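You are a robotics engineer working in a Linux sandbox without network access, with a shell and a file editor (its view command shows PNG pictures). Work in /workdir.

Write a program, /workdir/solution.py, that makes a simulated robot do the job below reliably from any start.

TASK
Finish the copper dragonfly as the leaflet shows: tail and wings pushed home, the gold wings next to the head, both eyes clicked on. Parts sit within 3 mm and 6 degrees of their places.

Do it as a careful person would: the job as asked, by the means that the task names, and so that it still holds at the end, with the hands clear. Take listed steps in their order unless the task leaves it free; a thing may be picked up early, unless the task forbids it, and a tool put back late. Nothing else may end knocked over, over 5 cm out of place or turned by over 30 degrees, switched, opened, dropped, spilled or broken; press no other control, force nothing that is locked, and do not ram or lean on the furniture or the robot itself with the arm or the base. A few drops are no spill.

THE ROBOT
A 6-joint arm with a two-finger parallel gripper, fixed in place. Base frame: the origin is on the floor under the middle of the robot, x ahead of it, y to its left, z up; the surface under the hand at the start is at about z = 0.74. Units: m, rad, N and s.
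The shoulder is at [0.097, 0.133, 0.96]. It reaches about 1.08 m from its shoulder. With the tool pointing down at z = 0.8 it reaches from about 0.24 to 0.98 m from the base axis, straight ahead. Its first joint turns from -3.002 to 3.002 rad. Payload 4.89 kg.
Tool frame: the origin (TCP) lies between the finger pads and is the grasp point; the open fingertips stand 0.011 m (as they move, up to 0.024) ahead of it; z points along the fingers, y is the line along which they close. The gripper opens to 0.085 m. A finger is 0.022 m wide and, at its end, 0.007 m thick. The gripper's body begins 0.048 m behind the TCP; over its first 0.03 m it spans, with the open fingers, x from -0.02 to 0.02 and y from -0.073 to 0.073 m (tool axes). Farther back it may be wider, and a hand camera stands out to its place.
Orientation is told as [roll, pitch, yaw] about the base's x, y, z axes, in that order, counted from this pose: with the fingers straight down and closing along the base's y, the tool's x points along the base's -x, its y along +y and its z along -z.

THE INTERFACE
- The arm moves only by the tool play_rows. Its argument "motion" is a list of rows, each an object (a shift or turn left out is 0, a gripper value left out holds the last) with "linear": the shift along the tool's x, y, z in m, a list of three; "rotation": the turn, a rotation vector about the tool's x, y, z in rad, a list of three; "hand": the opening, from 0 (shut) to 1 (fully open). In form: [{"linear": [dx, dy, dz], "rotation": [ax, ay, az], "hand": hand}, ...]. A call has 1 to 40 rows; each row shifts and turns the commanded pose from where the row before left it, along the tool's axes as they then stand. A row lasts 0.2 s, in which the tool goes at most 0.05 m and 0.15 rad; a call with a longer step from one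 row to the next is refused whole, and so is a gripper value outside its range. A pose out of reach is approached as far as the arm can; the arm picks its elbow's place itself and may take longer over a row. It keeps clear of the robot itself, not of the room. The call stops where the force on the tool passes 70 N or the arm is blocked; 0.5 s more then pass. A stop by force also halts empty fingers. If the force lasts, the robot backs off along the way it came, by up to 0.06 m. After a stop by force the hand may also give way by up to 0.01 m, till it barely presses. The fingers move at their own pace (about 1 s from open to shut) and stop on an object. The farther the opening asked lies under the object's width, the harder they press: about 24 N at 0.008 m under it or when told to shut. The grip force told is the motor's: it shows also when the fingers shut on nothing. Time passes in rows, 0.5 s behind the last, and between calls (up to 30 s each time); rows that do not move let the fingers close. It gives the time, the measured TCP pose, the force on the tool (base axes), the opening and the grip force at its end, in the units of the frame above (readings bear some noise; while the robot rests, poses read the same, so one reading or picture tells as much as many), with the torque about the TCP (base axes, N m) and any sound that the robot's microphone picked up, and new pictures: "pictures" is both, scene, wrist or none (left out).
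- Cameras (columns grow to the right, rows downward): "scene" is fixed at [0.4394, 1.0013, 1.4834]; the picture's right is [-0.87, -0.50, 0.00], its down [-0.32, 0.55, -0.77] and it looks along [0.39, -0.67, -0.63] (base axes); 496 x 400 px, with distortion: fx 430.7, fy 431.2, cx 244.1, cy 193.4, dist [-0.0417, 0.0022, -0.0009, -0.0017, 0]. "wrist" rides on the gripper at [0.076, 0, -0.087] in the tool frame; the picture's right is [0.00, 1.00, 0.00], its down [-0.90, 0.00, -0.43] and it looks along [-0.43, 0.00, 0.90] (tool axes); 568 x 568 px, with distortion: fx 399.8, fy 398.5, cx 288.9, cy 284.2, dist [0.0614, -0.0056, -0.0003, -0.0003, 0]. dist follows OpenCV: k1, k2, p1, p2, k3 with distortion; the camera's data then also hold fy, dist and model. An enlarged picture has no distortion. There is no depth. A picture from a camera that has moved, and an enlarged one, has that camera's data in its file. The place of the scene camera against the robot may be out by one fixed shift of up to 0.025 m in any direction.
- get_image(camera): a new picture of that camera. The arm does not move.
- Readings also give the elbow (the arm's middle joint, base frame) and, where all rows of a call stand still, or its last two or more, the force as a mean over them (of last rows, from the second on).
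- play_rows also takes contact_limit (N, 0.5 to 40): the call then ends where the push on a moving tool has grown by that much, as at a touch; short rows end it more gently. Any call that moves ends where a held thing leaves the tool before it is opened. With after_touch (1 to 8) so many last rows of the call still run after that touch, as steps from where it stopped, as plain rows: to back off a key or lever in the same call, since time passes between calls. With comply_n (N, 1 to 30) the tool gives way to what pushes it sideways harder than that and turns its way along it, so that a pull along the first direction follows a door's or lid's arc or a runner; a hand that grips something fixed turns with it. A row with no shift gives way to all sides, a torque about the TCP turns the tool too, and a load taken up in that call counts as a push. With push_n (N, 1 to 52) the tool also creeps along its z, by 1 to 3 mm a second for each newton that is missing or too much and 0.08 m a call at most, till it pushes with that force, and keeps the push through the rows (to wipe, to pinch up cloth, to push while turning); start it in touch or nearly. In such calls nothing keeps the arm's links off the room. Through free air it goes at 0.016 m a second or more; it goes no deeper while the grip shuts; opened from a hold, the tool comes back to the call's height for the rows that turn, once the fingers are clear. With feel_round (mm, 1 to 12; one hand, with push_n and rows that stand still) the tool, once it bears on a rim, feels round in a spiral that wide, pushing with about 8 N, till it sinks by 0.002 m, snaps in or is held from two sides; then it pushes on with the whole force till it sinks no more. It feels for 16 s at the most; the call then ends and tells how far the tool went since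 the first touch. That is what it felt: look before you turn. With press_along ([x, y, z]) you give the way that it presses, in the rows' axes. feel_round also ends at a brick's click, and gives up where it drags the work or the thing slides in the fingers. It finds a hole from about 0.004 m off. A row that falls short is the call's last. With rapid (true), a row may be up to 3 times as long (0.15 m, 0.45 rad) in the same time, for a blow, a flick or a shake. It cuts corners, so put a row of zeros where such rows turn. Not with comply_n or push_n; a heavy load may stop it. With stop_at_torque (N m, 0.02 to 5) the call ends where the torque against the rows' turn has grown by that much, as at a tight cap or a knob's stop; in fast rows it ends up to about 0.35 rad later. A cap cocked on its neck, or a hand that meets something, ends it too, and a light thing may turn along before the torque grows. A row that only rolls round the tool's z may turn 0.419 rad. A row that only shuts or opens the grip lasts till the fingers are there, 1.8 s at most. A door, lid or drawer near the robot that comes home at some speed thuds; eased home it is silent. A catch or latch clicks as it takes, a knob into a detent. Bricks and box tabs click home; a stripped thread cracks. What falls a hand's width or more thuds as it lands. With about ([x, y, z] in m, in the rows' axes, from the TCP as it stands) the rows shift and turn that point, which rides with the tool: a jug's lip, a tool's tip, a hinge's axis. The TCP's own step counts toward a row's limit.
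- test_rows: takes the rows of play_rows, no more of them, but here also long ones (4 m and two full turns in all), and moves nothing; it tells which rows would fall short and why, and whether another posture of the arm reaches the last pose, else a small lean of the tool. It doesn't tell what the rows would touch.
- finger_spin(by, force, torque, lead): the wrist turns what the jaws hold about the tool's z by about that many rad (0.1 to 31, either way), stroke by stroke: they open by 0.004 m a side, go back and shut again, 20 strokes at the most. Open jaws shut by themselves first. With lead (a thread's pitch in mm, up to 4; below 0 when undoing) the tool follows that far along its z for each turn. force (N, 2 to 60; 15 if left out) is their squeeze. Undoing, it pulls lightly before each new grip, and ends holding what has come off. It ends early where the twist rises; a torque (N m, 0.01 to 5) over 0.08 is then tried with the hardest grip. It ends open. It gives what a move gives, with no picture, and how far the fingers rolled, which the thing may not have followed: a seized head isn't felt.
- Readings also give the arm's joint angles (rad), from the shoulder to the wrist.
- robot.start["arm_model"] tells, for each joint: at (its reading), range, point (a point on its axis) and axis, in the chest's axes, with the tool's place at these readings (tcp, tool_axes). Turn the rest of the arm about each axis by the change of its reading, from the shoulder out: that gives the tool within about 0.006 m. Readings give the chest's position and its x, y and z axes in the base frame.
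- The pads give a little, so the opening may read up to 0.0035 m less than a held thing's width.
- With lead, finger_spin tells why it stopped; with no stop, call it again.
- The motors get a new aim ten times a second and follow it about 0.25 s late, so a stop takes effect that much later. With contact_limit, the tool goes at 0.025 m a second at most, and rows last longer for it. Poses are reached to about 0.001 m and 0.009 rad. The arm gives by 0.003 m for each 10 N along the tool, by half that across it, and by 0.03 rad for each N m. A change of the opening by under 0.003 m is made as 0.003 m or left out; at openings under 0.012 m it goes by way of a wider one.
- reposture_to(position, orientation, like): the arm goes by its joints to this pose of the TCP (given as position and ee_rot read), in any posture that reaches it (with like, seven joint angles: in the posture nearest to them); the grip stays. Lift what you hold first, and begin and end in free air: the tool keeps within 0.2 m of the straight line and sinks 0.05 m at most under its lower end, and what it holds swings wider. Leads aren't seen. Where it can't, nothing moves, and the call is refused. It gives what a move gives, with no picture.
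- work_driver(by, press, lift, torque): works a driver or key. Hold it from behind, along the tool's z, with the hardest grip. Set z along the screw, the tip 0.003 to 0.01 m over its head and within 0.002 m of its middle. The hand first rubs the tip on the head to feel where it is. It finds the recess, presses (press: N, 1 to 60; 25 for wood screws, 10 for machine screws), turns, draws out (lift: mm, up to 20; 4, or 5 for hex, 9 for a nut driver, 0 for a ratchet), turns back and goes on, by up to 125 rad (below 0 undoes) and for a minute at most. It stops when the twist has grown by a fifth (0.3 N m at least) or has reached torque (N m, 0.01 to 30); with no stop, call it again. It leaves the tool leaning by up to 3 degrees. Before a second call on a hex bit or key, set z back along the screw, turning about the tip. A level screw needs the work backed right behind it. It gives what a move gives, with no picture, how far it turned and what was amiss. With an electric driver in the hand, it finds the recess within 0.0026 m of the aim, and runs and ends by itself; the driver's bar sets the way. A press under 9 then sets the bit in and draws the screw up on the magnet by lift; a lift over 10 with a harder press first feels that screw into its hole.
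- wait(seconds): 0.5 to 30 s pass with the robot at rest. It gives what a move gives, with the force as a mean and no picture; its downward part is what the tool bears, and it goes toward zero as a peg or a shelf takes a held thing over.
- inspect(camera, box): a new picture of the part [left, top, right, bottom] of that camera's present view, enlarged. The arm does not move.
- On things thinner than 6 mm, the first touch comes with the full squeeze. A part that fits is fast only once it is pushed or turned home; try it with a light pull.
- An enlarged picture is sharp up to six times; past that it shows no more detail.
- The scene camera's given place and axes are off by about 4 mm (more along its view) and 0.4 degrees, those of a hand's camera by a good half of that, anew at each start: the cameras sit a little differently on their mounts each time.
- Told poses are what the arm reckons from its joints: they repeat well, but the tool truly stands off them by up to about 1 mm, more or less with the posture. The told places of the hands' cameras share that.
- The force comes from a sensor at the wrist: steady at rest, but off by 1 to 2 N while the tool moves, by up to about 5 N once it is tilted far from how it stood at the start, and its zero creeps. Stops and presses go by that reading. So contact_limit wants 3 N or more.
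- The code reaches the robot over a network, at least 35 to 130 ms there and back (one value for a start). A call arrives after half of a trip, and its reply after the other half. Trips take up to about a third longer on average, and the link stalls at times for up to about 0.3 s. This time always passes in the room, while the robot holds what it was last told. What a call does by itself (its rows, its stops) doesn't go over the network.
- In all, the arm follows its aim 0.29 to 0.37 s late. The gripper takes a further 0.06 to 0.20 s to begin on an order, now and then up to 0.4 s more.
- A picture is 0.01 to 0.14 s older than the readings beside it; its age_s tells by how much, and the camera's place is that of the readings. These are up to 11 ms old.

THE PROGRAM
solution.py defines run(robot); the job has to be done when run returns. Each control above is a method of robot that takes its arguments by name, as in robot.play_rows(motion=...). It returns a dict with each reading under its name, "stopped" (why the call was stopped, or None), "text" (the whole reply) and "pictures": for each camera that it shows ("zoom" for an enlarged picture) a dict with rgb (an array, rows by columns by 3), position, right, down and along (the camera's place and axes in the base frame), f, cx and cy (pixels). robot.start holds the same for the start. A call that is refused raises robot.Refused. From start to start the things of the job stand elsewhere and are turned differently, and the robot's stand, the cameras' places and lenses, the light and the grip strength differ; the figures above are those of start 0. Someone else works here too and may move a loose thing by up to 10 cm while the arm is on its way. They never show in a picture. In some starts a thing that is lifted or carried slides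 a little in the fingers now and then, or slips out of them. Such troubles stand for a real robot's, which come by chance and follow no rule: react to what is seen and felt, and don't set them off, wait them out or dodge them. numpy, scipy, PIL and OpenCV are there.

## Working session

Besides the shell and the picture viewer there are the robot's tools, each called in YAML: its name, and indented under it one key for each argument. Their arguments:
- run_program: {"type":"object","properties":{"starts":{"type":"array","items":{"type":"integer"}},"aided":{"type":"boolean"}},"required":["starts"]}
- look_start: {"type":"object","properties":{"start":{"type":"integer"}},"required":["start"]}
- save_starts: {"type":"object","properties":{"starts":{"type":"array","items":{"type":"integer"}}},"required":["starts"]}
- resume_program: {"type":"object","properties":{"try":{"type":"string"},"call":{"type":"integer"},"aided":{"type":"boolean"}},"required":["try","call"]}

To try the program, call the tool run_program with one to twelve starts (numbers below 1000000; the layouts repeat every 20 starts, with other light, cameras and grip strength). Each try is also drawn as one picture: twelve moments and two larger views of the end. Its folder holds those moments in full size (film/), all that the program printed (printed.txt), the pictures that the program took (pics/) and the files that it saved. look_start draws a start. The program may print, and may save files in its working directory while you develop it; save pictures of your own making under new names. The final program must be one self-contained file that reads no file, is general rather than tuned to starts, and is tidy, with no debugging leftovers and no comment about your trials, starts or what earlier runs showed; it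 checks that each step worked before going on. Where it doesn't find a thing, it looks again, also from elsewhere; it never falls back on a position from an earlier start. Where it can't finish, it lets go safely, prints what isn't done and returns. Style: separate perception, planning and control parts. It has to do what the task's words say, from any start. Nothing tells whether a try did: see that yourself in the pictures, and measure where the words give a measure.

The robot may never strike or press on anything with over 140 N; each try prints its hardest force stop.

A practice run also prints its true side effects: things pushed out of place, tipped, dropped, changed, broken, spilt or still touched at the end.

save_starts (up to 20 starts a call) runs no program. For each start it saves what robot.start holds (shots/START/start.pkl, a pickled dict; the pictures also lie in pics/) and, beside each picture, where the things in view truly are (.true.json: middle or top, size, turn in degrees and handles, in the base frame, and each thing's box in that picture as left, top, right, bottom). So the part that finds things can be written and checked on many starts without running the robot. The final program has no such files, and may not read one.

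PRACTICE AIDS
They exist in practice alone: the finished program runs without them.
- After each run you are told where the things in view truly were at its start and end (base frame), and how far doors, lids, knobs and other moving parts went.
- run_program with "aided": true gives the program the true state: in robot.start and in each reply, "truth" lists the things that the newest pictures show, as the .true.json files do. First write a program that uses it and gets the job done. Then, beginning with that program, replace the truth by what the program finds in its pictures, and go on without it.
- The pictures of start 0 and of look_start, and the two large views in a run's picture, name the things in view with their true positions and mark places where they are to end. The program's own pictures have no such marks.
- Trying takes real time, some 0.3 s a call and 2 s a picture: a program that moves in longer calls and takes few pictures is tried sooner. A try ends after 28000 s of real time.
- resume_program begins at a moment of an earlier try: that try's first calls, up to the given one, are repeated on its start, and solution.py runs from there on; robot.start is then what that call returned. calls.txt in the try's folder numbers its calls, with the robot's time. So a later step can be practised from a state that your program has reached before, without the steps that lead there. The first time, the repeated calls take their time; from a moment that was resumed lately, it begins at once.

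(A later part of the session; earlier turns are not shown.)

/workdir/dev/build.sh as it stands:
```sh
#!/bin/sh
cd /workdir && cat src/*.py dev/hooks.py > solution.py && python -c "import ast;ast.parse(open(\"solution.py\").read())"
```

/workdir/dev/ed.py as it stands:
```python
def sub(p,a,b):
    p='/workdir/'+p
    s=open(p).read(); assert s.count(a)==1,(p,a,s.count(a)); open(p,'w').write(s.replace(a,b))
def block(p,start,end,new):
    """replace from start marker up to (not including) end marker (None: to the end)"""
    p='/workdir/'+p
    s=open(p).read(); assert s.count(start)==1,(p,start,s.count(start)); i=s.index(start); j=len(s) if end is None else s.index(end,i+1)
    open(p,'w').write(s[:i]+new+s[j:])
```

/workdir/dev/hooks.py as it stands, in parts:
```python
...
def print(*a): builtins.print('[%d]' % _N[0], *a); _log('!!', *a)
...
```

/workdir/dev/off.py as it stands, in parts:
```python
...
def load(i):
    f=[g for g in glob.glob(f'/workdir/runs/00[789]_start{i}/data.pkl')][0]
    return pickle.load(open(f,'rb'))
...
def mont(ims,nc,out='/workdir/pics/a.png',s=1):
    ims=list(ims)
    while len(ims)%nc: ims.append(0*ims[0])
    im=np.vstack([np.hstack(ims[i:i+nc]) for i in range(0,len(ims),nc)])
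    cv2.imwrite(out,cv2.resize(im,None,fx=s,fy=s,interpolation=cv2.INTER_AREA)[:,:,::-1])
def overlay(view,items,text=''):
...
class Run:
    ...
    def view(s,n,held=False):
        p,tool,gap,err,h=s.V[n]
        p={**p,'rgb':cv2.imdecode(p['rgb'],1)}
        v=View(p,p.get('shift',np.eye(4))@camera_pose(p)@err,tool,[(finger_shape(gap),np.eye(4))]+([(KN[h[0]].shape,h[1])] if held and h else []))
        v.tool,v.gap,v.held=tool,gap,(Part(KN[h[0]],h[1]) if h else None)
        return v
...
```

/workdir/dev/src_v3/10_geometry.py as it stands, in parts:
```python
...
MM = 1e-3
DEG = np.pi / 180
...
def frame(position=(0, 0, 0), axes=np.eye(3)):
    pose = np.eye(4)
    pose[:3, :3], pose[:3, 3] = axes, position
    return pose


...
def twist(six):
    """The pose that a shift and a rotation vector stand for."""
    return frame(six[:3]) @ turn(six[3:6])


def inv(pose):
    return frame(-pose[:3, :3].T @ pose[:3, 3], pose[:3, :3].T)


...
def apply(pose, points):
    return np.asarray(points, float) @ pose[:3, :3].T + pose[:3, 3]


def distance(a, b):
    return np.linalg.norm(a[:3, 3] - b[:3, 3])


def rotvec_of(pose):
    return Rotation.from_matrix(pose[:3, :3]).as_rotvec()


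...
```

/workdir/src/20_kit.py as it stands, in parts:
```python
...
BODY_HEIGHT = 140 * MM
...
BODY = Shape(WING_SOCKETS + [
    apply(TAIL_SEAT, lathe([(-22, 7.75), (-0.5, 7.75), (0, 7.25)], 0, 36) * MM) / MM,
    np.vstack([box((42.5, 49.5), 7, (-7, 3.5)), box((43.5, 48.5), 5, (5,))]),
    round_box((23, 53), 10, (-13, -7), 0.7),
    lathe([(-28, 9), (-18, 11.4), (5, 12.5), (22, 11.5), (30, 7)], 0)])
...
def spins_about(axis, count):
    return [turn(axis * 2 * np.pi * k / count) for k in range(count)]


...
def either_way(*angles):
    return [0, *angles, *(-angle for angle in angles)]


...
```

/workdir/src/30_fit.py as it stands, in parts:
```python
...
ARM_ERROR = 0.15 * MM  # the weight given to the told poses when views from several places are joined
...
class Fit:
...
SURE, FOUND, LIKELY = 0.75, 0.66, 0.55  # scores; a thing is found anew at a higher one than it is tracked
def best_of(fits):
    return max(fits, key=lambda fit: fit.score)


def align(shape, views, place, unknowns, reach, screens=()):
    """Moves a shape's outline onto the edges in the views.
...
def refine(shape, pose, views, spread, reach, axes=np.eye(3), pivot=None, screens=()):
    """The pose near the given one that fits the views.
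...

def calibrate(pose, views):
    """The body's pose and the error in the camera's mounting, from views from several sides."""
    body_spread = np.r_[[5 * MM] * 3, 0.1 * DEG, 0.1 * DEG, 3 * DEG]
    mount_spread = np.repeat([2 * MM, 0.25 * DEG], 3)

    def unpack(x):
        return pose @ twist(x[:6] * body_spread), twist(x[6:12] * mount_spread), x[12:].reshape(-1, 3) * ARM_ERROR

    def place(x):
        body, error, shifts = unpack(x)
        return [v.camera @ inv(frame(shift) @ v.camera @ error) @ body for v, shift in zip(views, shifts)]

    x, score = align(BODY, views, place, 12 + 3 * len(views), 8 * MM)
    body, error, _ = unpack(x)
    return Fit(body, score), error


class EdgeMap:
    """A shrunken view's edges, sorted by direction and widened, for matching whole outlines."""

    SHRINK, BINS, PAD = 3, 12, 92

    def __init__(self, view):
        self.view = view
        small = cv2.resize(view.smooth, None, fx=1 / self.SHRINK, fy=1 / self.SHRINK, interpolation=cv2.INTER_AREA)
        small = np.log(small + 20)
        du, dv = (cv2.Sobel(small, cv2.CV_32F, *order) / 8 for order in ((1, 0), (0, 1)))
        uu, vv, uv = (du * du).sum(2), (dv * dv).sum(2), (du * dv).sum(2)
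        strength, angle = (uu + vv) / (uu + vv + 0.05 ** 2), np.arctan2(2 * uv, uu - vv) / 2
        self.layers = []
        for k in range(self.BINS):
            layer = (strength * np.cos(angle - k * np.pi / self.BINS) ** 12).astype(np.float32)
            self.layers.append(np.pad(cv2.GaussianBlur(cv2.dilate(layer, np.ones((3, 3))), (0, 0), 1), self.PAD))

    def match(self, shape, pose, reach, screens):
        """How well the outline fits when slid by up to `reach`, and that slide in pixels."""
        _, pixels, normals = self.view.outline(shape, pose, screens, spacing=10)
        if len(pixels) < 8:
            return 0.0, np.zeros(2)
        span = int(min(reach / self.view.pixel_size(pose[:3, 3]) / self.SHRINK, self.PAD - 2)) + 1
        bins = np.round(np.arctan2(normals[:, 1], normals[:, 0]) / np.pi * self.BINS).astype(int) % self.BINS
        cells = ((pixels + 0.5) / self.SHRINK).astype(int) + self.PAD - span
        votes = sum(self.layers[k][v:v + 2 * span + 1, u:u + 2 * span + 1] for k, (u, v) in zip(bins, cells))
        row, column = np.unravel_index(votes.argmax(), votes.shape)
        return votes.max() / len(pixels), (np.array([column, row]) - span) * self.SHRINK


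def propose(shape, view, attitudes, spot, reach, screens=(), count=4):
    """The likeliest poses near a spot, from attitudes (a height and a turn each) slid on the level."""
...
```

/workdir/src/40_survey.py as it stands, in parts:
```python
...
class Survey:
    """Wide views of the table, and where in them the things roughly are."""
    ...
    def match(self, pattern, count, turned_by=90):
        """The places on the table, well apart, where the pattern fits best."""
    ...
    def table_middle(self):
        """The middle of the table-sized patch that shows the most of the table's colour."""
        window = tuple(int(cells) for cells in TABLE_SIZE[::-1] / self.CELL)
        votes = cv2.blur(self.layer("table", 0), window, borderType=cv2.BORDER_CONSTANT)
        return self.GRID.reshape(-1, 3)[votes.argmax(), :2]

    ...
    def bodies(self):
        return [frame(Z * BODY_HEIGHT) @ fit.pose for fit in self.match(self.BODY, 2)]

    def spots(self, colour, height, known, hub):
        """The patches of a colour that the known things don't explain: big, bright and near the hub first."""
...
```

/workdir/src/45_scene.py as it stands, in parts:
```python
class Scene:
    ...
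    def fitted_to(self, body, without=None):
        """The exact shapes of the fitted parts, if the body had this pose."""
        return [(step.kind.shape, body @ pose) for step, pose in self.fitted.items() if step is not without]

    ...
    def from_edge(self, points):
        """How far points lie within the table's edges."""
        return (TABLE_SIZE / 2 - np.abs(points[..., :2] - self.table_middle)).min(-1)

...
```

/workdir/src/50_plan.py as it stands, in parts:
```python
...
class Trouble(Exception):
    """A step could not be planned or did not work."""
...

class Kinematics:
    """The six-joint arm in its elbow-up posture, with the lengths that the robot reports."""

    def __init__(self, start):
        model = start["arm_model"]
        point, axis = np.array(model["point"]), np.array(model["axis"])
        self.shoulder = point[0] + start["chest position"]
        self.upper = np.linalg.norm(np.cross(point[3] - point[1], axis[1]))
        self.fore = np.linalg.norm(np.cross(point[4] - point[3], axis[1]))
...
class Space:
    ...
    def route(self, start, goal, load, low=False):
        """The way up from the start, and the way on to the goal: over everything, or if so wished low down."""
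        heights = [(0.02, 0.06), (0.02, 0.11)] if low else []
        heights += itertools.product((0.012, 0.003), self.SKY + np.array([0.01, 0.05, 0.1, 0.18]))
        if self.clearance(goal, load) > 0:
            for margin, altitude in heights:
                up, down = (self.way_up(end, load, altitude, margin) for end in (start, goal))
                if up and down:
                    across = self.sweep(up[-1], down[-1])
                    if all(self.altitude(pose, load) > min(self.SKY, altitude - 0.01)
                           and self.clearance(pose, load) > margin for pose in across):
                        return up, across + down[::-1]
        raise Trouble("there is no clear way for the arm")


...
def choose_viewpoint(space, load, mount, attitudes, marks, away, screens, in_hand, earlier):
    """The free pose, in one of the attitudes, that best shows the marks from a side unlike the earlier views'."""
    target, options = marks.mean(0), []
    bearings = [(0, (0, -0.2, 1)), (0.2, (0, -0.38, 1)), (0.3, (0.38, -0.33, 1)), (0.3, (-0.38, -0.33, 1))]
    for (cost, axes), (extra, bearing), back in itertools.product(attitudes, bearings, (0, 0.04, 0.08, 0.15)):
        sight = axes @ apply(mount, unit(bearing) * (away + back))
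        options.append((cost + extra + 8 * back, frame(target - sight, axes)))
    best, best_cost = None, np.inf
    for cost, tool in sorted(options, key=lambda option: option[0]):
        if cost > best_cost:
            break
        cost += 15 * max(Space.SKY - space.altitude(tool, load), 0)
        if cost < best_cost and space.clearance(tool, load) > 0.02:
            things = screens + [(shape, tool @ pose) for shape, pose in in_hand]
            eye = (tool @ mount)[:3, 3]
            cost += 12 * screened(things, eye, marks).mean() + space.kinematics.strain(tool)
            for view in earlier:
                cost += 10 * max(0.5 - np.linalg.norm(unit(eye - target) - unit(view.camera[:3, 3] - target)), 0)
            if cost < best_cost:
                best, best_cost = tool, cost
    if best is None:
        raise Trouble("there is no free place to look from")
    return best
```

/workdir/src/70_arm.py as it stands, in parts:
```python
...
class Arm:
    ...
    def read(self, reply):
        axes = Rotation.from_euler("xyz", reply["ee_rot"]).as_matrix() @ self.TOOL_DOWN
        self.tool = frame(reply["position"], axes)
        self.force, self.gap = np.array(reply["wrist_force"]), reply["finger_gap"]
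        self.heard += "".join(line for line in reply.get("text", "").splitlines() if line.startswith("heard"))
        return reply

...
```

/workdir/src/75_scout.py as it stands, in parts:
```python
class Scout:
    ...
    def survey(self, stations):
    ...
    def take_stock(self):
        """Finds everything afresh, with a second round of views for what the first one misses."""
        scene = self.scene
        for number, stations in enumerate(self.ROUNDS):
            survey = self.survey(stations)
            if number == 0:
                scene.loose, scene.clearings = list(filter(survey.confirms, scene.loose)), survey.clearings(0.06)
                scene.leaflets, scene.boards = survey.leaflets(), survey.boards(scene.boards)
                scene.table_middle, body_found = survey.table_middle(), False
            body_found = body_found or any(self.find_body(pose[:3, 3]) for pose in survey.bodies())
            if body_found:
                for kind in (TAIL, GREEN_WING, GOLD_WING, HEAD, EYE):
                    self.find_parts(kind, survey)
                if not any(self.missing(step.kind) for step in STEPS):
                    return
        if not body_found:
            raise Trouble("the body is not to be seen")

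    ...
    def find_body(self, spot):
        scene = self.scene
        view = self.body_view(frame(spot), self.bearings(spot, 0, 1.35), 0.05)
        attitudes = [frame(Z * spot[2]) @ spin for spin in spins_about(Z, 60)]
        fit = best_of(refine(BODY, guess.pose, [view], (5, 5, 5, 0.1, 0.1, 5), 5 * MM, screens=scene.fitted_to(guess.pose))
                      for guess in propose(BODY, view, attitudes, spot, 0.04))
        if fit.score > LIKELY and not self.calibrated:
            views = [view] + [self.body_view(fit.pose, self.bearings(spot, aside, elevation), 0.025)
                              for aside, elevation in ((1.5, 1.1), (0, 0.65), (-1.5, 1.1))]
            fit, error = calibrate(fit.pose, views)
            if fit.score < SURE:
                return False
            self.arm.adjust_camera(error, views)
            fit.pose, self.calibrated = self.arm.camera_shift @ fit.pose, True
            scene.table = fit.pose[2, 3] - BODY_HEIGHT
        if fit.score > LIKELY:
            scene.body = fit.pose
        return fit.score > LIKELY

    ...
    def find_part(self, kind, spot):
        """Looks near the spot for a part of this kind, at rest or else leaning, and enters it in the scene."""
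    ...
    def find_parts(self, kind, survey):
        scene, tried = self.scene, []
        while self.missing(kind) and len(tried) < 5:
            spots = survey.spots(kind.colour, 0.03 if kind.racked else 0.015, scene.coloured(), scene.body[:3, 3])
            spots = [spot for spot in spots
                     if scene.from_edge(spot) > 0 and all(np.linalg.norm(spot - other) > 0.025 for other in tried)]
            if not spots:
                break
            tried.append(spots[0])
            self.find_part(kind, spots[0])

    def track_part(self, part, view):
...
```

View /workdir/pics/a.png

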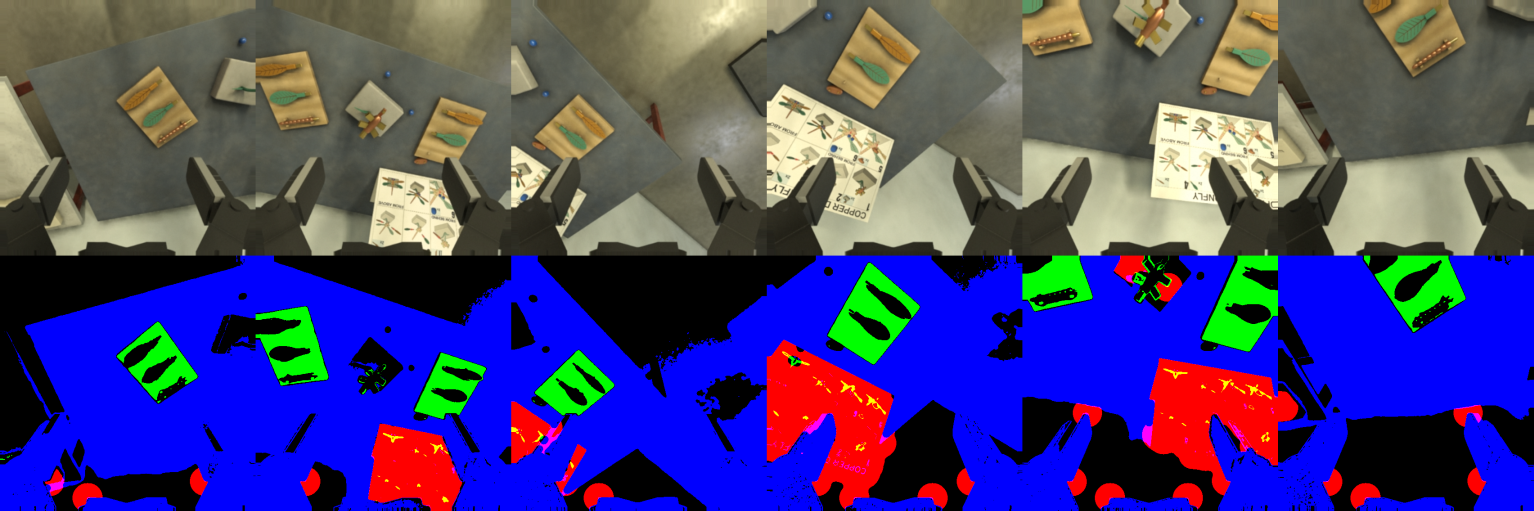

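```bash
cd /workdir && cat > dev/t16.py <<'EOF'
exec(open('/workdir/dev/off.py').read())
R=Run('025_start31'); views=[R.view(n) for n in sorted(R.V)[6:10]]
print(Survey([R.view(n) for n in sorted(R.V)[:6]],0.74).table_middle(), np.load('/tmp/tab11.npz')['m'])
p0=R.F[0][4]
fit,err=calibrate(p0,views); print(fit.score,fit.pose[:3,3]/MM,err[:3,3]/MM,rotvec_of(err)*1e3)
for v in views: v.camera=v.camera@err
ims=[overlay(v,[(BODY,fit.pose)]) for v in views]
for k in range(3):
    fit,e2=calibrate(fit.pose,views); err=err@e2; print(fit.score,fit.pose[:3,3]/MM,err[:3,3]/MM,rotvec_of(err)*1e3)
    for v in views: v.camera=v.camera@e2
mont(ims,4,s=0.68)
EOF
python dev/t16.py
```

```text
[0.87 0.18] [0.87 0.18]
0.2747875354107649 [711.36 182.06 869.54] [ 0.16 -2.85  4.02] [5.11 2.84 3.46]
0.5375586854460094 [708.25 180.05 866.84] [-0.25 -8.    4.68] [1.13 2.22 5.68]
0.5223529411764706 [707.41 179.92 866.38] [-0.72 -9.05  4.78] [0.25 2.32 3.18]
0.5237200563644904 [707.42 179.93 866.42] [-0.91 -8.95  4.78] [0.71 3.48 1.85]
```

View /workdir/pics/a.png

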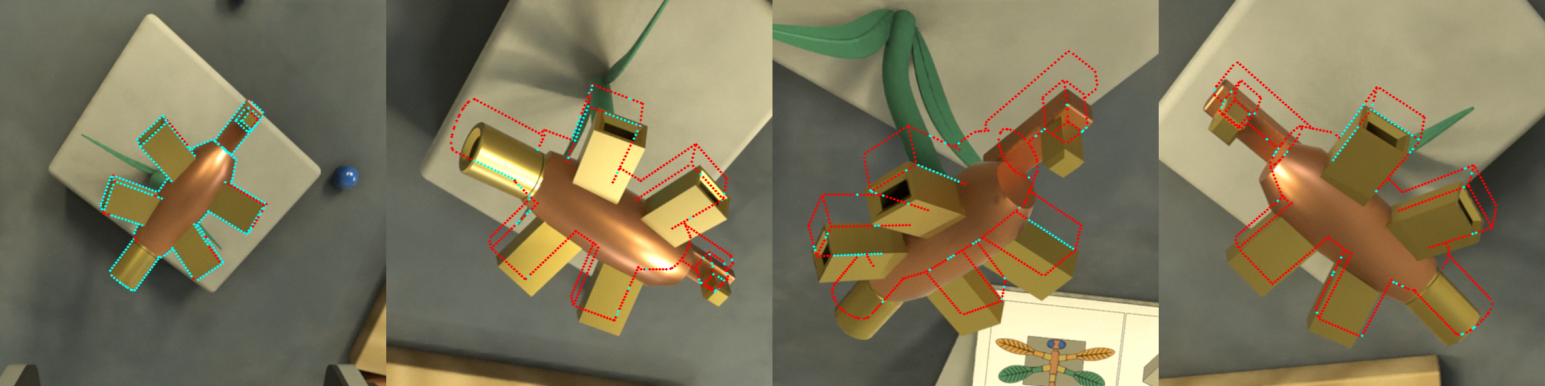

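```bash
cd /workdir && python - <<'EOF'
exec(open('dev/ed.py').read())
block('src/30_fit.py','def calibrate(','class EdgeMap','')
open('src/30_fit.py','a').write('''

def spot_body(view, attitudes, spot, fitted_to=lambda pose: ()):
    """The body's pose near a spot, from one view."""
    return best_of(refine(BODY, guess.pose, [view], (5, 5, 5, 0.1, 0.1, 5), 5 * MM, screens=fitted_to(guess.pose))
                   for guess in propose(BODY, view, attitudes, spot, 0.04))


def calibrate(pose, views):
    """The body's pose and the error in the camera's mounting, from views from several sides."""
    attitudes = [frame(Z * rise * MM) @ pose for rise in either_way(8, 16)]
    singles = [spot_body(view, attitudes, apply(pose, BODY.middle)) for view in views]
    equations = np.vstack([np.c_[np.eye(3), -view.camera[:3, :3], (fit.pose - pose)[:3, 3]]
                           for view, fit in zip(views, singles) if fit.score > LIKELY] + [0.05 * np.eye(6, 7)])
    rough = np.linalg.lstsq(equations[:, :6], equations[:, 6], rcond=None)[0]
    body_spread = np.r_[[5 * MM] * 3, 0.1 * DEG, 0.1 * DEG, 3 * DEG]
    mount_spread = np.repeat([3 * MM, 0.3 * DEG], 3)

    def unpack(x):
        return (frame(rough[:3]) @ pose @ twist(x[:6] * body_spread), frame(rough[3:]) @ twist(x[6:12] * mount_spread),
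                x[12:].reshape(-1, 3) * ARM_ERROR)

    def place(x):
        body, error, shifts = unpack(x)
        return [v.camera @ inv(frame(shift) @ v.camera @ error) @ body for v, shift in zip(views, shifts)]

    x, score = align(BODY, views, place, 12 + 3 * len(views), 5 * MM)
    body, error, _ = unpack(x)
    return Fit(body, score), error
''')
block('src/75_scout.py','''        fit = best_of(refine(BODY''','''        if fit.score > LIKELY and not''','''        fit = spot_body(view, attitudes, spot, scene.fitted_to)
''')
sub('src/75_scout.py','''any(self.find_body(pose[:3, 3]) for pose in survey.bodies())''','''any(self.find_body(spot) for spot in survey.bodies() if scene.from_edge(spot) > 0)''')
sub('src/40_survey.py','''[frame(Z * BODY_HEIGHT) @ fit.pose for fit in self.match(self.BODY, 2)]''','''[fit.pose[:3, 3] + Z * BODY_HEIGHT for fit in self.match(self.BODY, 3)]''')
sub('src/75_scout.py','''            self.find_part(kind, spots[0])
''','''            with suppress(NoWay):
                self.find_part(kind, spots[0])
''')
sub('src/50_plan.py','''class Kinematics:''','''class NoWay(Trouble):
    """The arm can't get where it is wanted."""


class Kinematics:''')
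sub('src/50_plan.py','raise Trouble("there is no clear way','raise NoWay("there is no clear way')
sub('src/50_plan.py','raise Trouble("there is no free place','raise NoWay("there is no free place')
EOF
cat > dev/t16.py <<'EOF'
exec(open('/workdir/dev/off.py').read())
rng=np.random.default_rng(0)
for d in sorted(glob.glob('runs/025_start*')):
  R=Run(d[5:]); out=[]
  for k in range(5):
    views=[R.view(n) for n in sorted(R.V)[6:10]]
    E=twist(rng.normal(size=6)*np.repeat([3.5*MM,0.3*DEG],3)*(k>0))
    for v in views: v.camera=v.camera@E
    spot=R.F[0][4][:3,3]*(1,1,0)+(0,0,.88)
    f0=spot_body(views[0],[frame(Z * spot[2]) @ spin for spin in spins_about(Z, 60)],spot)
    fit,err=calibrate(f0.pose,views); err=E@err
    if k==0: e0=err; print(d,'%.2f'%fit.score,fit.pose[:3,3]/MM,err[:3,3]/MM,end=' ')
    else: out.append('%.2f/%.2f/%.1f'%(f0.score,fit.score,distance(err,e0)/MM))
  print(*out)
EOF
python dev/t16.py; sed -n '/TAKE eye 7/,$p' runs/025_start21/log.txt | head -20; grep -B12 "TAKE eye 7" runs/025_start21/log.txt | head -3;  grep find_part runs/025_start21/log.txt | tail -3
```

```text
runs/025_start20 0.93 [788.36 286.8  880.13] [0.34 1.54 0.01] 0.91/0.93/0.2 0.92/0.93/0.1 0.93/0.94/0.2 0.92/0.93/0.2
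runs/025_start21 0.93 [808.89 -28.22 880.77] [ 1.5  -0.39  3.58] 0.92/0.92/0.5 0.92/0.92/0.1 0.92/0.93/0.1 0.90/0.92/0.2
runs/025_start22 0.93 [692.4  252.4  880.03] [-0.68  1.32  0.42] 0.89/0.94/0.2 0.90/0.94/0.3 0.88/0.94/0.1 0.88/0.93/0.4
runs/025_start23 0.93 [707.02 149.15 881.26] [2.32 0.33 3.34] 0.91/0.93/0.2 0.91/0.93/0.3 0.91/0.93/0.0 0.91/0.93/0.1
runs/025_start24 0.93 [755.49 -16.07 880.57] [ 0.02  1.16 -3.25] 0.91/0.93/0.3 0.92/0.93/0.1 0.90/0.93/0.0 0.91/0.93/0.3
runs/025_start25 0.93 [822.    70.21 879.75] [-0.15 -0.15 -0.94] 0.92/0.93/0.3 0.89/0.93/0.2 0.91/0.93/0.2 0.88/0.93/0.5
runs/025_start26 0.94 [844.61 140.49 880.82] [-2.37  1.25 -0.29] 0.91/0.93/0.3 0.91/0.93/0.3 0.91/0.93/0.4 0.90/0.94/0.3
runs/025_start27 0.92 [877.6  197.36 880.87] [ 1.46 -2.63 -0.3 ] 0.96/0.92/0.5 0.91/0.93/0.3 0.89/0.93/0.2 0.93/0.93/0.7
runs/025_start28 0.91 [717.84 138.09 880.75] [-0.32 -0.47  1.39] 0.89/0.92/0.1 0.89/0.91/0.2 0.90/0.92/0.2 0.89/0.92/0.2
runs/025_start29 0.94 [843.66 140.86 880.86] [1.42 0.19 1.97] 0.94/0.94/0.2 0.92/0.94/0.1 0.91/0.94/0.1 0.93/0.94/0.4
runs/025_start31 0.93 [708.68 182.26 880.83] [ 1.07 -1.77 -7.42] 0.90/0.93/0.0 0.90/0.93/0.1 0.89/0.93/0.3 0.90/0.93/0.1
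runs/025_start32 0.94 [657.18 239.71 880.38] [ 0.03  2.19 -3.67] 0.91/0.94/0.3 0.92/0.94/0.1 0.91/0.94/0.2 0.91/0.94/0.0
[296] TAKE eye 7 cost 9.1 stopover
[298]   part eye  s=1.00 n=[83] x1 [ 0.4 -0.2  0. ] [-0.   0.1  0.1]
[302]   part eye  s=1.00 n=[125] x1 [ 1.1  0.6 -0.2] [0.1 0.8 0.1]
[310]   held True s=0.97 n=[76] x1 [0.7 0.2 1. ] [0.  0.7 0. ] gap 16.8
[314]   held True s=0.87 n=[76] x1 [-0.5 -0.2 -1. ] [-0.2  1.  -0.1] gap 16.8
[316]     stop: stopped in row 11: the force on the tool changed b 
[323] find_part eye True s=0.96 n=[69] x7 [780.  140.  748.7] [781.  138.8 748.7] z [-0.0, 0.0, 1.0]
[323] !! lay_down  heard: snap
[323] TAKE eye 1 cost 0.5 
[325]   part eye  s=0.94 n=[83] x1 [ 0.1  0.  -0.1] [-0.2  0.  -0. ]
[329]   part eye  s=0.95 n=[126] x1 [ 0.6 -0.  -0.2] [-0.  -0.3  0.2]
[331]     miss [-2.3  0.4 -1. ] [ 0.1 -0.2 -0. ]
[337]   held True s=1.00 n=[71] x1 [ 0.9  0.  -0.3] [ 0.2 -0.7  0.1] gap 16.4
[339]   body None s=0.95 n=[340] x1 [-0.2  0.1 -0.1] [-0.  0. -0.]
[339]   fitted head True s=0.91 n=[164] x1 [-0.  -0.   0.6] [-0.1 -0.2 -0.5]
[340]   held True s=1.00 n=[70] x1 [ 0.  -0.1 -0.4] [-0.1  1.  -0. ] gap 16.4
[344]   held True s=0.95 n=[37] x1 [-0.2 -0.1 -0.2] [0.  0.6 0. ] gap 16.4
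[344]   body None s=0.92 n=[205] x1 [ 0.1 -0.4  0.1] [-0.   0.  -0.1]
[348]     stop: stopped in row 22: the force on the tool changed b ['heard: snap']
[348] PUSH right eye True [ 0.3 -0.1 -2. ] F [ 0.4 -0.8  3.5] heard: snap 42.9 stopped in row 22
[275]   part eye  s=0.69 n=[131] x1 [-0.2  0.2 -0.4] [ 0.  -0.2  0.7]
[283]   held True s=0.99 n=[72] x1 [ 0.9 -0.1 -0.7] [-0.1  0.6  0.1] gap 16.8
[285]   body None s=0.95 n=[394] x1 [-0.5 -0.3  0.2] [-0.   0.   0.1]
[76] find_part head True s=0.90 n=[259, 236] x7 [780. 136. 757.] [780.7 140.3 754.9] z [-0.0, -0.0, 1.0]
[265] find_part eye True s=1.00 n=[66] x7 [ 594.4 -170.1  755.4] [ 597.8 -176.3  748.7] z [0.0, 0.0, 1.0]
[323] find_part eye True s=0.96 n=[69] x7 [780.  140.  748.7] [781.  138.8 748.7] z [-0.0, 0.0, 1.0]
```

```bash
cd /workdir && sh dev/build.sh && cat > dev/check.py <<'EOF'
"""judge runs from the true end places: usage check.py RUNPREFIX"""
import glob,sys,os
for d in sorted(glob.glob(f'/workdir/runs/{sys.argv[1]}_start*'))[:1]: print(os.listdir(d)[:0],[f for f in os.listdir(d) if not f.endswith('jpg')])
EOF
python dev/check.py 025
```

```text
[] ['log.txt', 'film', 'calls.txt', 'views.pkl', 'solution.py', 'printed.txt', 'pics', 'film.png']
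```

run_program:
  starts: [31,30,33,34,35,36,37,38,39,41,52,55]

```text
start 31: the program ran to its end; ended at 844 s after 388 calls; force stops 0; side effects: none; picture: runs/026_start31/film.png
truly, at the start (base frame, m): dragonfly body middle [0.707, 0.182, 0.817], turned -114.0 degrees; narrow gold wing middle [0.643, 0.466, 0.774], turned 89.0 degrees; narrow gold wing middle [0.666, -0.128, 0.774], turned -65.0 degrees; broad green wing middle [0.728, 0.457, 0.774], turned 89.0 degrees; broad green wing middle [0.74, -0.085, 0.774], turned -65.0 degrees; jointed tail middle [0.818, -0.051, 0.774], turned -65.0 degrees; dragonfly head middle [0.857, 0.407, 0.754], turned 108.0 degrees; bead eye middle [0.686, 0.304, 0.748], turned 38.0 degrees; bead eye middle [0.588, 0.189, 0.748], turned 29.0 degrees
truly, at the end (base frame, m): dragonfly body middle [0.707, 0.182, 0.817], turned -114.0 degrees; narrow gold wing middle [0.718, 0.269, 0.905], turned 77.0 degrees; narrow gold wing middle [0.648, 0.116, 0.905], turned -125.0 degrees; broad green wing middle [0.765, 0.239, 0.903], turned 51.0 degrees; broad green wing middle [0.703, 0.1, 0.903], turned -99.0 degrees; jointed tail middle [0.796, 0.142, 0.899], turned -24.0 degrees; dragonfly head middle [0.665, 0.2, 0.887], turned 65.0 degrees; bead eye middle [0.671, 0.213, 0.904], turned 87.0 degrees; bead eye middle [0.66, 0.188, 0.904], turned -21.0 degrees; head board middle [0.725, 0.46, 0.756], turned -91.0 degrees; tail board middle [0.739, -0.088, 0.757], turned -65.0 degrees
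[80] lay_down  
[277] Looking again, as the left eye is not on its seat.
[355] lay_down  heard: snap
[388] The dragonfly is finished.
pictures 116 real 902 cpu 100

start 30: the program ran to its end; ended at 576 s after 284 calls; force stops 0; side effects: none; picture: runs/026_start30/film.png
truly, at the start (base frame, m): dragonfly body middle [0.827, 0.177, 0.817], turned 5.0 degrees; narrow gold wing middle [0.706, 0.368, 0.774], turned 121.0 degrees; narrow gold wing middle [0.666, -0.139, 0.774], turned -55.0 degrees; broad green wing middle [0.783, 0.406, 0.774], turned 121.0 degrees; broad green wing middle [0.732, -0.084, 0.774], turned -55.0 degrees; jointed tail middle [0.803, -0.037, 0.774], turned -55.0 degrees; dragonfly head middle [0.884, 0.379, 0.772], turned 172.0 degrees; bead eye middle [0.661, 0.205, 0.748], turned -135.0 degrees; bead eye middle [0.603, 0.222, 0.748], turned -163.0 degrees; head board middle [0.779, 0.407, 0.756], turned -59.0 degrees
truly, at the end (base frame, m): dragonfly body middle [0.827, 0.177, 0.817], turned 5.0 degrees; narrow gold wing middle [0.745, 0.143, 0.905], turned -164.0 degrees; narrow gold wing middle [0.913, 0.158, 0.905], turned -6.0 degrees; broad green wing middle [0.748, 0.2, 0.903], turned 170.0 degrees; broad green wing middle [0.9, 0.214, 0.903], turned 20.0 degrees; jointed tail middle [0.818, 0.275, 0.9], turned 95.0 degrees; dragonfly head middle [0.831, 0.132, 0.887], turned -173.0 degrees; bead eye middle [0.845, 0.133, 0.904], turned 81.0 degrees; bead eye middle [0.818, 0.13, 0.904], turned -179.0 degrees; tail board middle [0.731, -0.088, 0.757], turned -55.0 degrees; head board middle [0.779, 0.407, 0.756], turned -59.0 degrees; dragonfly leaflet middle [1.085, 0.417, 0.873],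 turned -86.0 degrees
[284] The dragonfly is finished.
pictures 83 real 632 cpu 47

start 33: the program ran to its end; ended at 729 s after 340 calls; force stops 0; side effects: none; picture: runs/026_start33/film.png
truly, at the start (base frame, m): dragonfly body middle [0.6, 0.14, 0.817], turned -86.0 degrees; narrow gold wing middle [0.476, 0.375, 0.774], turned 83.0 degrees; narrow gold wing middle [0.68, -0.129, 0.774], turned -74.0 degrees; broad green wing middle [0.56, 0.358, 0.774], turned 83.0 degrees; broad green wing middle [0.759, -0.098, 0.774], turned -74.0 degrees; jointed tail middle [0.842, -0.078, 0.774], turned -74.0 degrees; dragonfly head middle [0.649, 0.272, 0.772], turned -84.0 degrees; bead eye middle [0.501, 0.228, 0.748], turned 110.0 degrees; bead eye middle [0.567, -0.03, 0.748], turned 123.0 degrees; head board middle [0.557, 0.36, 0.756], turned -97.0 degrees
truly, at the end (base frame, m): dragonfly body middle [0.6, 0.14, 0.817], turned -86.0 degrees; narrow gold wing middle [0.579, 0.054, 0.905], turned -97.0 degrees; narrow gold wing middle [0.568, 0.222, 0.905], turned 105.0 degrees; broad green wing middle [0.635, 0.066, 0.903], turned -71.0 degrees; broad green wing middle [0.624, 0.218, 0.903], turned 79.0 degrees; jointed tail middle [0.697, 0.147, 0.9], turned 4.0 degrees; dragonfly head middle [0.554, 0.137, 0.887], turned -86.0 degrees; bead eye middle [0.553, 0.15, 0.904], turned -175.0 degrees; bead eye middle [0.555, 0.123, 0.904], turned 12.0 degrees; head board middle [0.557, 0.36, 0.756], turned -97.0 degrees; tail board middle [0.758, -0.102, 0.757], turned -74.0 degrees
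[83] lay_down  
[333] press  heard: snap
[340] The dragonfly is finished.
pictures 102 real 786 cpu 75

start 34: the program ran to its end; ended at 630 s after 306 calls; force stops 0; side effects: none; picture: runs/026_start34/film.png
truly, at the start (base frame, m): dragonfly body middle [0.781, 0.137, 0.817], turned 14.0 degrees; narrow gold wing middle [0.608, 0.391, 0.774], turned 104.0 degrees; narrow gold wing middle [0.584, -0.134, 0.774], turned -75.0 degrees; broad green wing middle [0.692, 0.404, 0.774], turned 104.0 degrees; broad green wing middle [0.665, -0.105, 0.774], turned -75.0 degrees; jointed tail middle [0.748, -0.086, 0.774], turned -75.0 degrees; dragonfly head middle [0.754, 0.313, 0.754], turned 42.0 degrees; bead eye middle [0.644, 0.112, 0.748], turned -146.0 degrees; bead eye middle [0.561, 0.25, 0.748], turned 168.0 degrees; tail board middle [0.663, -0.108, 0.757], turned -75.0 degrees; head board middle [0.689, 0.406, 0.756], turned -76.0 degrees
truly, at the end (base frame, m): dragonfly body middle [0.781, 0.137, 0.817], turned 14.0 degrees; narrow gold wing middle [0.705, 0.09, 0.905], turned -155.0 degrees; narrow gold wing middle [0.869, 0.131, 0.905], turned 3.0 degrees; broad green wing middle [0.7, 0.147, 0.903], turned 179.0 degrees; broad green wing middle [0.847, 0.184, 0.903], turned 30.0 degrees; jointed tail middle [0.756, 0.231, 0.899], turned 105.0 degrees; dragonfly head middle [0.792, 0.092, 0.887], turned -166.0 degrees; bead eye middle [0.805, 0.095, 0.904], turned -21.0 degrees; bead eye middle [0.779, 0.089, 0.904], turned -27.0 degrees; tail board middle [0.663, -0.108, 0.757], turned -75.0 degrees; head board middle [0.689, 0.406, 0.756], turned -76.0 degrees
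[78] lay_down  
[306] The dragonfly is finished.
pictures 89 real 688 cpu 55

start 35: the program ran to its end; ended at 708 s after 339 calls; force stops 0; side effects: none; picture: runs/026_start35/film.png
truly, at the start (base frame, m): dragonfly body middle [0.913, 0.111, 0.817], turned -162.0 degrees; narrow gold wing middle [0.747, 0.4, 0.774], turned 97.0 degrees; narrow gold wing middle [0.775, -0.176, 0.774], turned -57.0 degrees; broad green wing middle [0.832, 0.403, 0.774], turned 97.0 degrees; broad green wing middle [0.842, -0.123, 0.774], turned -57.0 degrees; jointed tail middle [0.914, -0.078, 0.774], turned -57.0 degrees; dragonfly head middle [0.976, 0.356, 0.752], turned 105.0 degrees; bead eye middle [0.791, 0.149, 0.748], turned 68.0 degrees; bead eye middle [0.701, 0.129, 0.748], turned -72.0 degrees; tail board middle [0.841, -0.127, 0.757], turned -57.0 degrees
truly, at the end (base frame, m): dragonfly body middle [0.913, 0.111, 0.817], turned -162.0 degrees; narrow gold wing middle [0.825, 0.109, 0.905], turned -172.0 degrees; narrow gold wing middle [0.985, 0.163, 0.905], turned 29.0 degrees; broad green wing middle [0.995, 0.107, 0.903], turned 3.0 degrees; broad green wing middle [0.85, 0.06, 0.903], turned -147.0 degrees; jointed tail middle [0.943, 0.018, 0.9], turned -72.0 degrees; dragonfly head middle [0.899, 0.155, 0.887], turned -162.0 degrees; bead eye middle [0.886, 0.151, 0.904], turned 176.0 degrees; bead eye middle [0.912, 0.159, 0.904], turned -87.0 degrees; head board middle [0.829, 0.405, 0.756], turned -83.0 degrees; tail board middle [0.841, -0.127, 0.757], turned -57.0 degrees
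[75] lay_down  
[97] lay_down  
[339] The dragonfly is finished.
pictures 99 real 803 cpu 79

start 36: the program ran to its end; ended at 748 s after 317 calls; force stops 0; side effects: none; picture: runs/026_start36/film.png
truly, at the start (base frame, m): dragonfly body middle [0.633, 0.311, 0.817], turned 87.0 degrees; narrow gold wing middle [0.589, 0.517, 0.774], turned 106.0 degrees; narrow gold wing middle [0.57, -0.057, 0.774], turned -94.0 degrees; broad green wing middle [0.673, 0.533, 0.774], turned 106.0 degrees; broad green wing middle [0.655, -0.056, 0.774], turned -94.0 degrees; jointed tail middle [0.739, -0.065, 0.774], turned -94.0 degrees; dragonfly head middle [0.787, 0.353, 0.754], turned 38.0 degrees; bead eye middle [0.488, 0.227, 0.748], turned 16.0 degrees; bead eye middle [0.624, 0.106, 0.748], turned 15.0 degrees; tail board middle [0.652, -0.059, 0.757], turned -94.0 degrees
truly, at the end (base frame, m): dragonfly body middle [0.634, 0.311, 0.817], turned 87.0 degrees; narrow gold wing middle [0.656, 0.226, 0.905], turned -82.0 degrees; narrow gold wing middle [0.664, 0.394, 0.905], turned 76.0 degrees; broad green wing middle [0.608, 0.389, 0.903], turned 102.0 degrees; broad green wing middle [0.6, 0.237, 0.903], turned -108.0 degrees; jointed tail middle [0.536, 0.316, 0.899], turned 177.0 degrees; dragonfly head middle [0.68, 0.309, 0.887], turned -93.0 degrees; bead eye middle [0.68, 0.323, 0.904], turned -82.0 degrees; bead eye middle [0.679, 0.296, 0.904], turned 69.0 degrees; head board middle [0.67, 0.535, 0.756], turned -74.0 degrees; dragonfly leaflet middle [0.979, 0.542, 0.873], turned -78.0 degrees; tail board middle [0.652, -0.059, 0.757], turned -94.0 degrees
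[259] Looking again, as the eye is not where it was.
[317] The dragonfly is finished.
pictures 102 real 810 cpu 78

start 37: the program ran to its end; ended at 666 s after 320 calls; force stops 0; side effects: none; picture: runs/026_start37/film.png
truly, at the start (base frame, m): dragonfly body middle [0.9, -0.022, 0.817], turned -99.0 degrees; narrow gold wing middle [0.623, 0.242, 0.774], turned 91.0 degrees; narrow gold wing middle [0.664, -0.251, 0.774], turned -105.0 degrees; broad green wing middle [0.708, 0.236, 0.774], turned 91.0 degrees; broad green wing middle [0.748, -0.266, 0.774], turned -105.0 degrees; jointed tail middle [0.829, -0.29, 0.774], turned -105.0 degrees; dragonfly head middle [0.76, 0.132, 0.752], turned 167.0 degrees; bead eye middle [0.66, -0.007, 0.748], turned 17.0 degrees; bead eye middle [0.654, 0.094, 0.748], turned 38.0 degrees
truly, at the end (base frame, m): dragonfly body middle [0.9, -0.022, 0.817], turned -99.0 degrees; narrow gold wing middle [0.887, 0.066, 0.905], turned 92.0 degrees; narrow gold wing middle [0.86, -0.1, 0.905], turned -110.0 degrees; broad green wing middle [0.942, 0.049, 0.903], turned 66.0 degrees; broad green wing middle [0.917, -0.101, 0.903], turned -84.0 degrees; jointed tail middle [0.997, -0.037, 0.899], turned -9.0 degrees; dragonfly head middle [0.855, -0.014, 0.887], turned -101.0 degrees; bead eye middle [0.852, -0.027, 0.904], turned 80.0 degrees; bead eye middle [0.857, -0.001, 0.904], turned 60.0 degrees; tail board middle [0.745, -0.268, 0.757], turned -105.0 degrees; head board middle [0.705, 0.239, 0.756], turned -89.0 degrees
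[262] Looking again, as the eye is not where it was.
[320] The dragonfly is finished.
pictures 99 real 801 cpu 98

start 38: the program ran to its end; ended at 598 s after 290 calls; force stops 0; side effects: none; picture: runs/026_start38/film.png
truly, at the start (base frame, m): dragonfly body middle [0.96, 0.085, 0.817], turned -142.0 degrees; narrow gold wing middle [0.725, 0.447, 0.774], turned 65.0 degrees; narrow gold wing middle [0.774, -0.137, 0.774], turned -102.0 degrees; broad green wing middle [0.799, 0.405, 0.774], turned 65.0 degrees; broad green wing middle [0.859, -0.147, 0.774], turned -102.0 degrees; jointed tail middle [0.942, -0.166, 0.774], turned -102.0 degrees; dragonfly head middle [0.791, 0.301, 0.754], turned -18.0 degrees; bead eye middle [0.808, 0.117, 0.748], turned 36.0 degrees; bead eye middle [0.726, 0.082, 0.748], turned 30.0 degrees; tail board middle [0.856, -0.149, 0.757], turned -102.0 degrees
truly, at the end (base frame, m): dragonfly body middle [0.96, 0.085, 0.817], turned -142.0 degrees; narrow gold wing middle [1.01, 0.158, 0.905], turned 49.0 degrees; narrow gold wing middle [0.877, 0.055, 0.905], turned -153.0 degrees; broad green wing middle [1.038, 0.109, 0.903], turned 23.0 degrees; broad green wing middle [0.918, 0.015, 0.903], turned -127.0 degrees; jointed tail middle [1.02, 0.008, 0.899], turned -52.0 degrees; dragonfly head middle [0.932, 0.122, 0.887], turned -143.0 degrees; bead eye middle [0.942, 0.13, 0.904], turned 15.0 degrees; bead eye middle [0.921, 0.113, 0.904], turned 69.0 degrees; tail board middle [0.856, -0.149, 0.757], turned -102.0 degrees; head board middle [0.797, 0.408, 0.756], turned -115.0 degrees; dragonfly leaflet middle [1.113, 0.488, 0.873], turned -74.0 degrees
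[258] press  heard: snap
[290] The dragonfly is finished.
pictures 85 real 689 cpu 67

start 39: the program ran to its end; ended at 749 s after 346 calls; force stops 0; side effects: none; picture: runs/026_start39/film.png
truly, at the start (base frame, m): dragonfly body middle [0.954, 0.17, 0.817], turned 14.0 degrees; narrow gold wing middle [0.658, 0.481, 0.774], turned 60.0 degrees; narrow gold wing middle [0.705, -0.07, 0.774], turned -101.0 degrees; broad green wing middle [0.728, 0.432, 0.774], turned 60.0 degrees; broad green wing middle [0.789, -0.08, 0.774], turned -101.0 degrees; jointed tail middle [0.872, -0.099, 0.774], turned -101.0 degrees; dragonfly head middle [0.923, 0.326, 0.754], turned 95.0 degrees; bead eye middle [0.655, 0.213, 0.748], turned 31.0 degrees; bead eye middle [0.613, 0.238, 0.748], turned -111.0 degrees; head board middle [0.727, 0.435, 0.756], turned -120.0 degrees
truly, at the end (base frame, m): dragonfly body middle [0.954, 0.17, 0.817], turned 14.0 degrees; narrow gold wing middle [0.878, 0.125, 0.905], turned -155.0 degrees; narrow gold wing middle [1.042, 0.164, 0.905], turned 3.0 degrees; broad green wing middle [1.021, 0.217, 0.903], turned 29.0 degrees; broad green wing middle [0.873, 0.181, 0.903], turned 179.0 degrees; jointed tail middle [0.931, 0.266, 0.899], turned 104.0 degrees; dragonfly head middle [0.965, 0.126, 0.887], turned -166.0 degrees; bead eye middle [0.978, 0.129, 0.904], turned 27.0 degrees; bead eye middle [0.951, 0.122, 0.904], turned -121.0 degrees; tail board middle [0.786, -0.081, 0.757], turned -101.0 degrees
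[83] lay_down  
[234] Looking again, as the head can't be fitted as it sits in the fingers.
[245] put_aside  
[346] The dragonfly is finished.
pictures 107 real 847 cpu 75

start 41: the program ran to its end; ended at 767 s after 336 calls; force stops 0; side effects: none; picture: runs/026_start41/film.png
truly, at the start (base frame, m): dragonfly body middle [0.807, -0.029, 0.817], turned -160.0 degrees; narrow gold wing middle [0.611, 0.284, 0.774], turned 117.0 degrees; narrow gold wing middle [0.632, -0.252, 0.774], turned -102.0 degrees; broad green wing middle [0.69, 0.316, 0.774], turned 117.0 degrees; broad green wing middle [0.717, -0.263, 0.774], turned -102.0 degrees; jointed tail middle [0.799, -0.284, 0.774], turned -102.0 degrees; dragonfly head middle [0.846, 0.262, 0.752], turned -136.0 degrees; bead eye middle [0.517, 0.172, 0.748], turned 165.0 degrees; bead eye middle [0.574, -0.101, 0.748], turned 65.0 degrees; head board middle [0.687, 0.317, 0.756], turned -63.0 degrees
truly, at the end (base frame, m): dragonfly body middle [0.807, -0.029, 0.817], turned -160.0 degrees; narrow gold wing middle [0.877, 0.025, 0.905], turned 31.0 degrees; narrow gold wing middle [0.719, -0.033, 0.905], turned -171.0 degrees; broad green wing middle [0.889, -0.031, 0.903], turned 5.0 degrees; broad green wing middle [0.746, -0.083, 0.903], turned -145.0 degrees; jointed tail middle [0.841, -0.121, 0.899], turned -69.0 degrees; dragonfly head middle [0.791, 0.014, 0.887], turned -160.0 degrees; bead eye middle [0.804, 0.018, 0.904], turned 32.0 degrees; bead eye middle [0.779, 0.009, 0.904], turned 180.0 degrees; tail board middle [0.714, -0.265, 0.757], turned -102.0 degrees; dragonfly leaflet middle [0.998, 0.313, 0.873], turned -79.0 degrees; head board middle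 [0.687, 0.317, 0.756], turned -63.0 degrees
[59] Looking again, as the head is not where it was.
[103] lay_down  
[336] The dragonfly is finished.
pictures 100 real 857 cpu 97

start 52: the program ran to its end; ended at 662 s after 298 calls; force stops 0; side effects: none; picture: runs/026_start52/film.png
truly, at the start (base frame, m): dragonfly body middle [0.658, 0.241, 0.817], turned 142.0 degrees; narrow gold wing middle [0.602, 0.463, 0.774], turned 100.0 degrees; narrow gold wing middle [0.549, -0.002, 0.774], turned -108.0 degrees; broad green wing middle [0.687, 0.471, 0.774], turned 100.0 degrees; broad green wing middle [0.632, -0.021, 0.774], turned -108.0 degrees; jointed tail middle [0.712, -0.049, 0.774], turned -108.0 degrees; dragonfly head middle [0.796, 0.477, 0.772], turned 61.0 degrees; bead eye middle [0.515, 0.343, 0.748], turned -130.0 degrees; bead eye middle [0.521, 0.158, 0.748], turned 79.0 degrees; tail board middle [0.629, -0.022, 0.757], turned -108.0 degrees
truly, at the end (base frame, m): dragonfly body middle [0.658, 0.242, 0.817], turned 142.0 degrees; narrow gold wing middle [0.609, 0.315, 0.905], turned 131.0 degrees; narrow gold wing middle [0.74, 0.21, 0.905], turned -27.0 degrees; broad green wing middle [0.579, 0.265, 0.903], turned 157.0 degrees; broad green wing middle [0.699, 0.171, 0.903], turned -53.0 degrees; jointed tail middle [0.597, 0.165, 0.9], turned -129.0 degrees; dragonfly head middle [0.686, 0.278, 0.887], turned 142.0 degrees; bead eye middle [0.697, 0.269, 0.904], turned 31.0 degrees; bead eye middle [0.676, 0.286, 0.904], turned -12.0 degrees; head board middle [0.685, 0.473, 0.756], turned -80.0 degrees; dragonfly leaflet middle [1.005, 0.418, 0.873], turned -77.0 degrees; tail board middle [0.629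, -0.022, 0.757], turned -108.0 degrees
[76] lay_down  
[298] The dragonfly is finished.
pictures 89 real 709 cpu 59

start 55: the program ran to its end; ended at 741 s after 330 calls; force stops 0; side effects: none; picture: runs/026_start55/film.png
truly, at the start (base frame, m): dragonfly body middle [0.913, 0.111, 0.817], turned -162.0 degrees; narrow gold wing middle [0.747, 0.4, 0.774], turned 97.0 degrees; narrow gold wing middle [0.775, -0.176, 0.774], turned -57.0 degrees; broad green wing middle [0.832, 0.403, 0.774], turned 97.0 degrees; broad green wing middle [0.842, -0.123, 0.774], turned -57.0 degrees; jointed tail middle [0.914, -0.078, 0.774], turned -57.0 degrees; dragonfly head middle [0.976, 0.356, 0.752], turned 105.0 degrees; bead eye middle [0.791, 0.149, 0.748], turned 68.0 degrees; bead eye middle [0.701, 0.129, 0.748], turned -72.0 degrees; head board middle [0.829, 0.405, 0.756], turned -83.0 degrees
truly, at the end (base frame, m): dragonfly body middle [0.913, 0.111, 0.817], turned -162.0 degrees; narrow gold wing middle [0.825, 0.111, 0.905], turned -173.0 degrees; narrow gold wing middle [0.985, 0.163, 0.905], turned 29.0 degrees; broad green wing middle [0.85, 0.06, 0.903], turned -147.0 degrees; broad green wing middle [0.995, 0.107, 0.903], turned 3.0 degrees; jointed tail middle [0.943, 0.018, 0.9], turned -72.0 degrees; dragonfly head middle [0.899, 0.155, 0.887], turned 19.0 degrees; bead eye middle [0.886, 0.151, 0.904], turned 175.0 degrees; bead eye middle [0.912, 0.16, 0.904], turned -114.0 degrees; head board middle [0.829, 0.405, 0.756], turned -83.0 degrees; tail board middle [0.841, -0.127, 0.757], turned -57.0 degrees
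[77] lay_down  
[101] lay_down  
[330] The dragonfly is finished.
pictures 95 real 845 cpu 101
```

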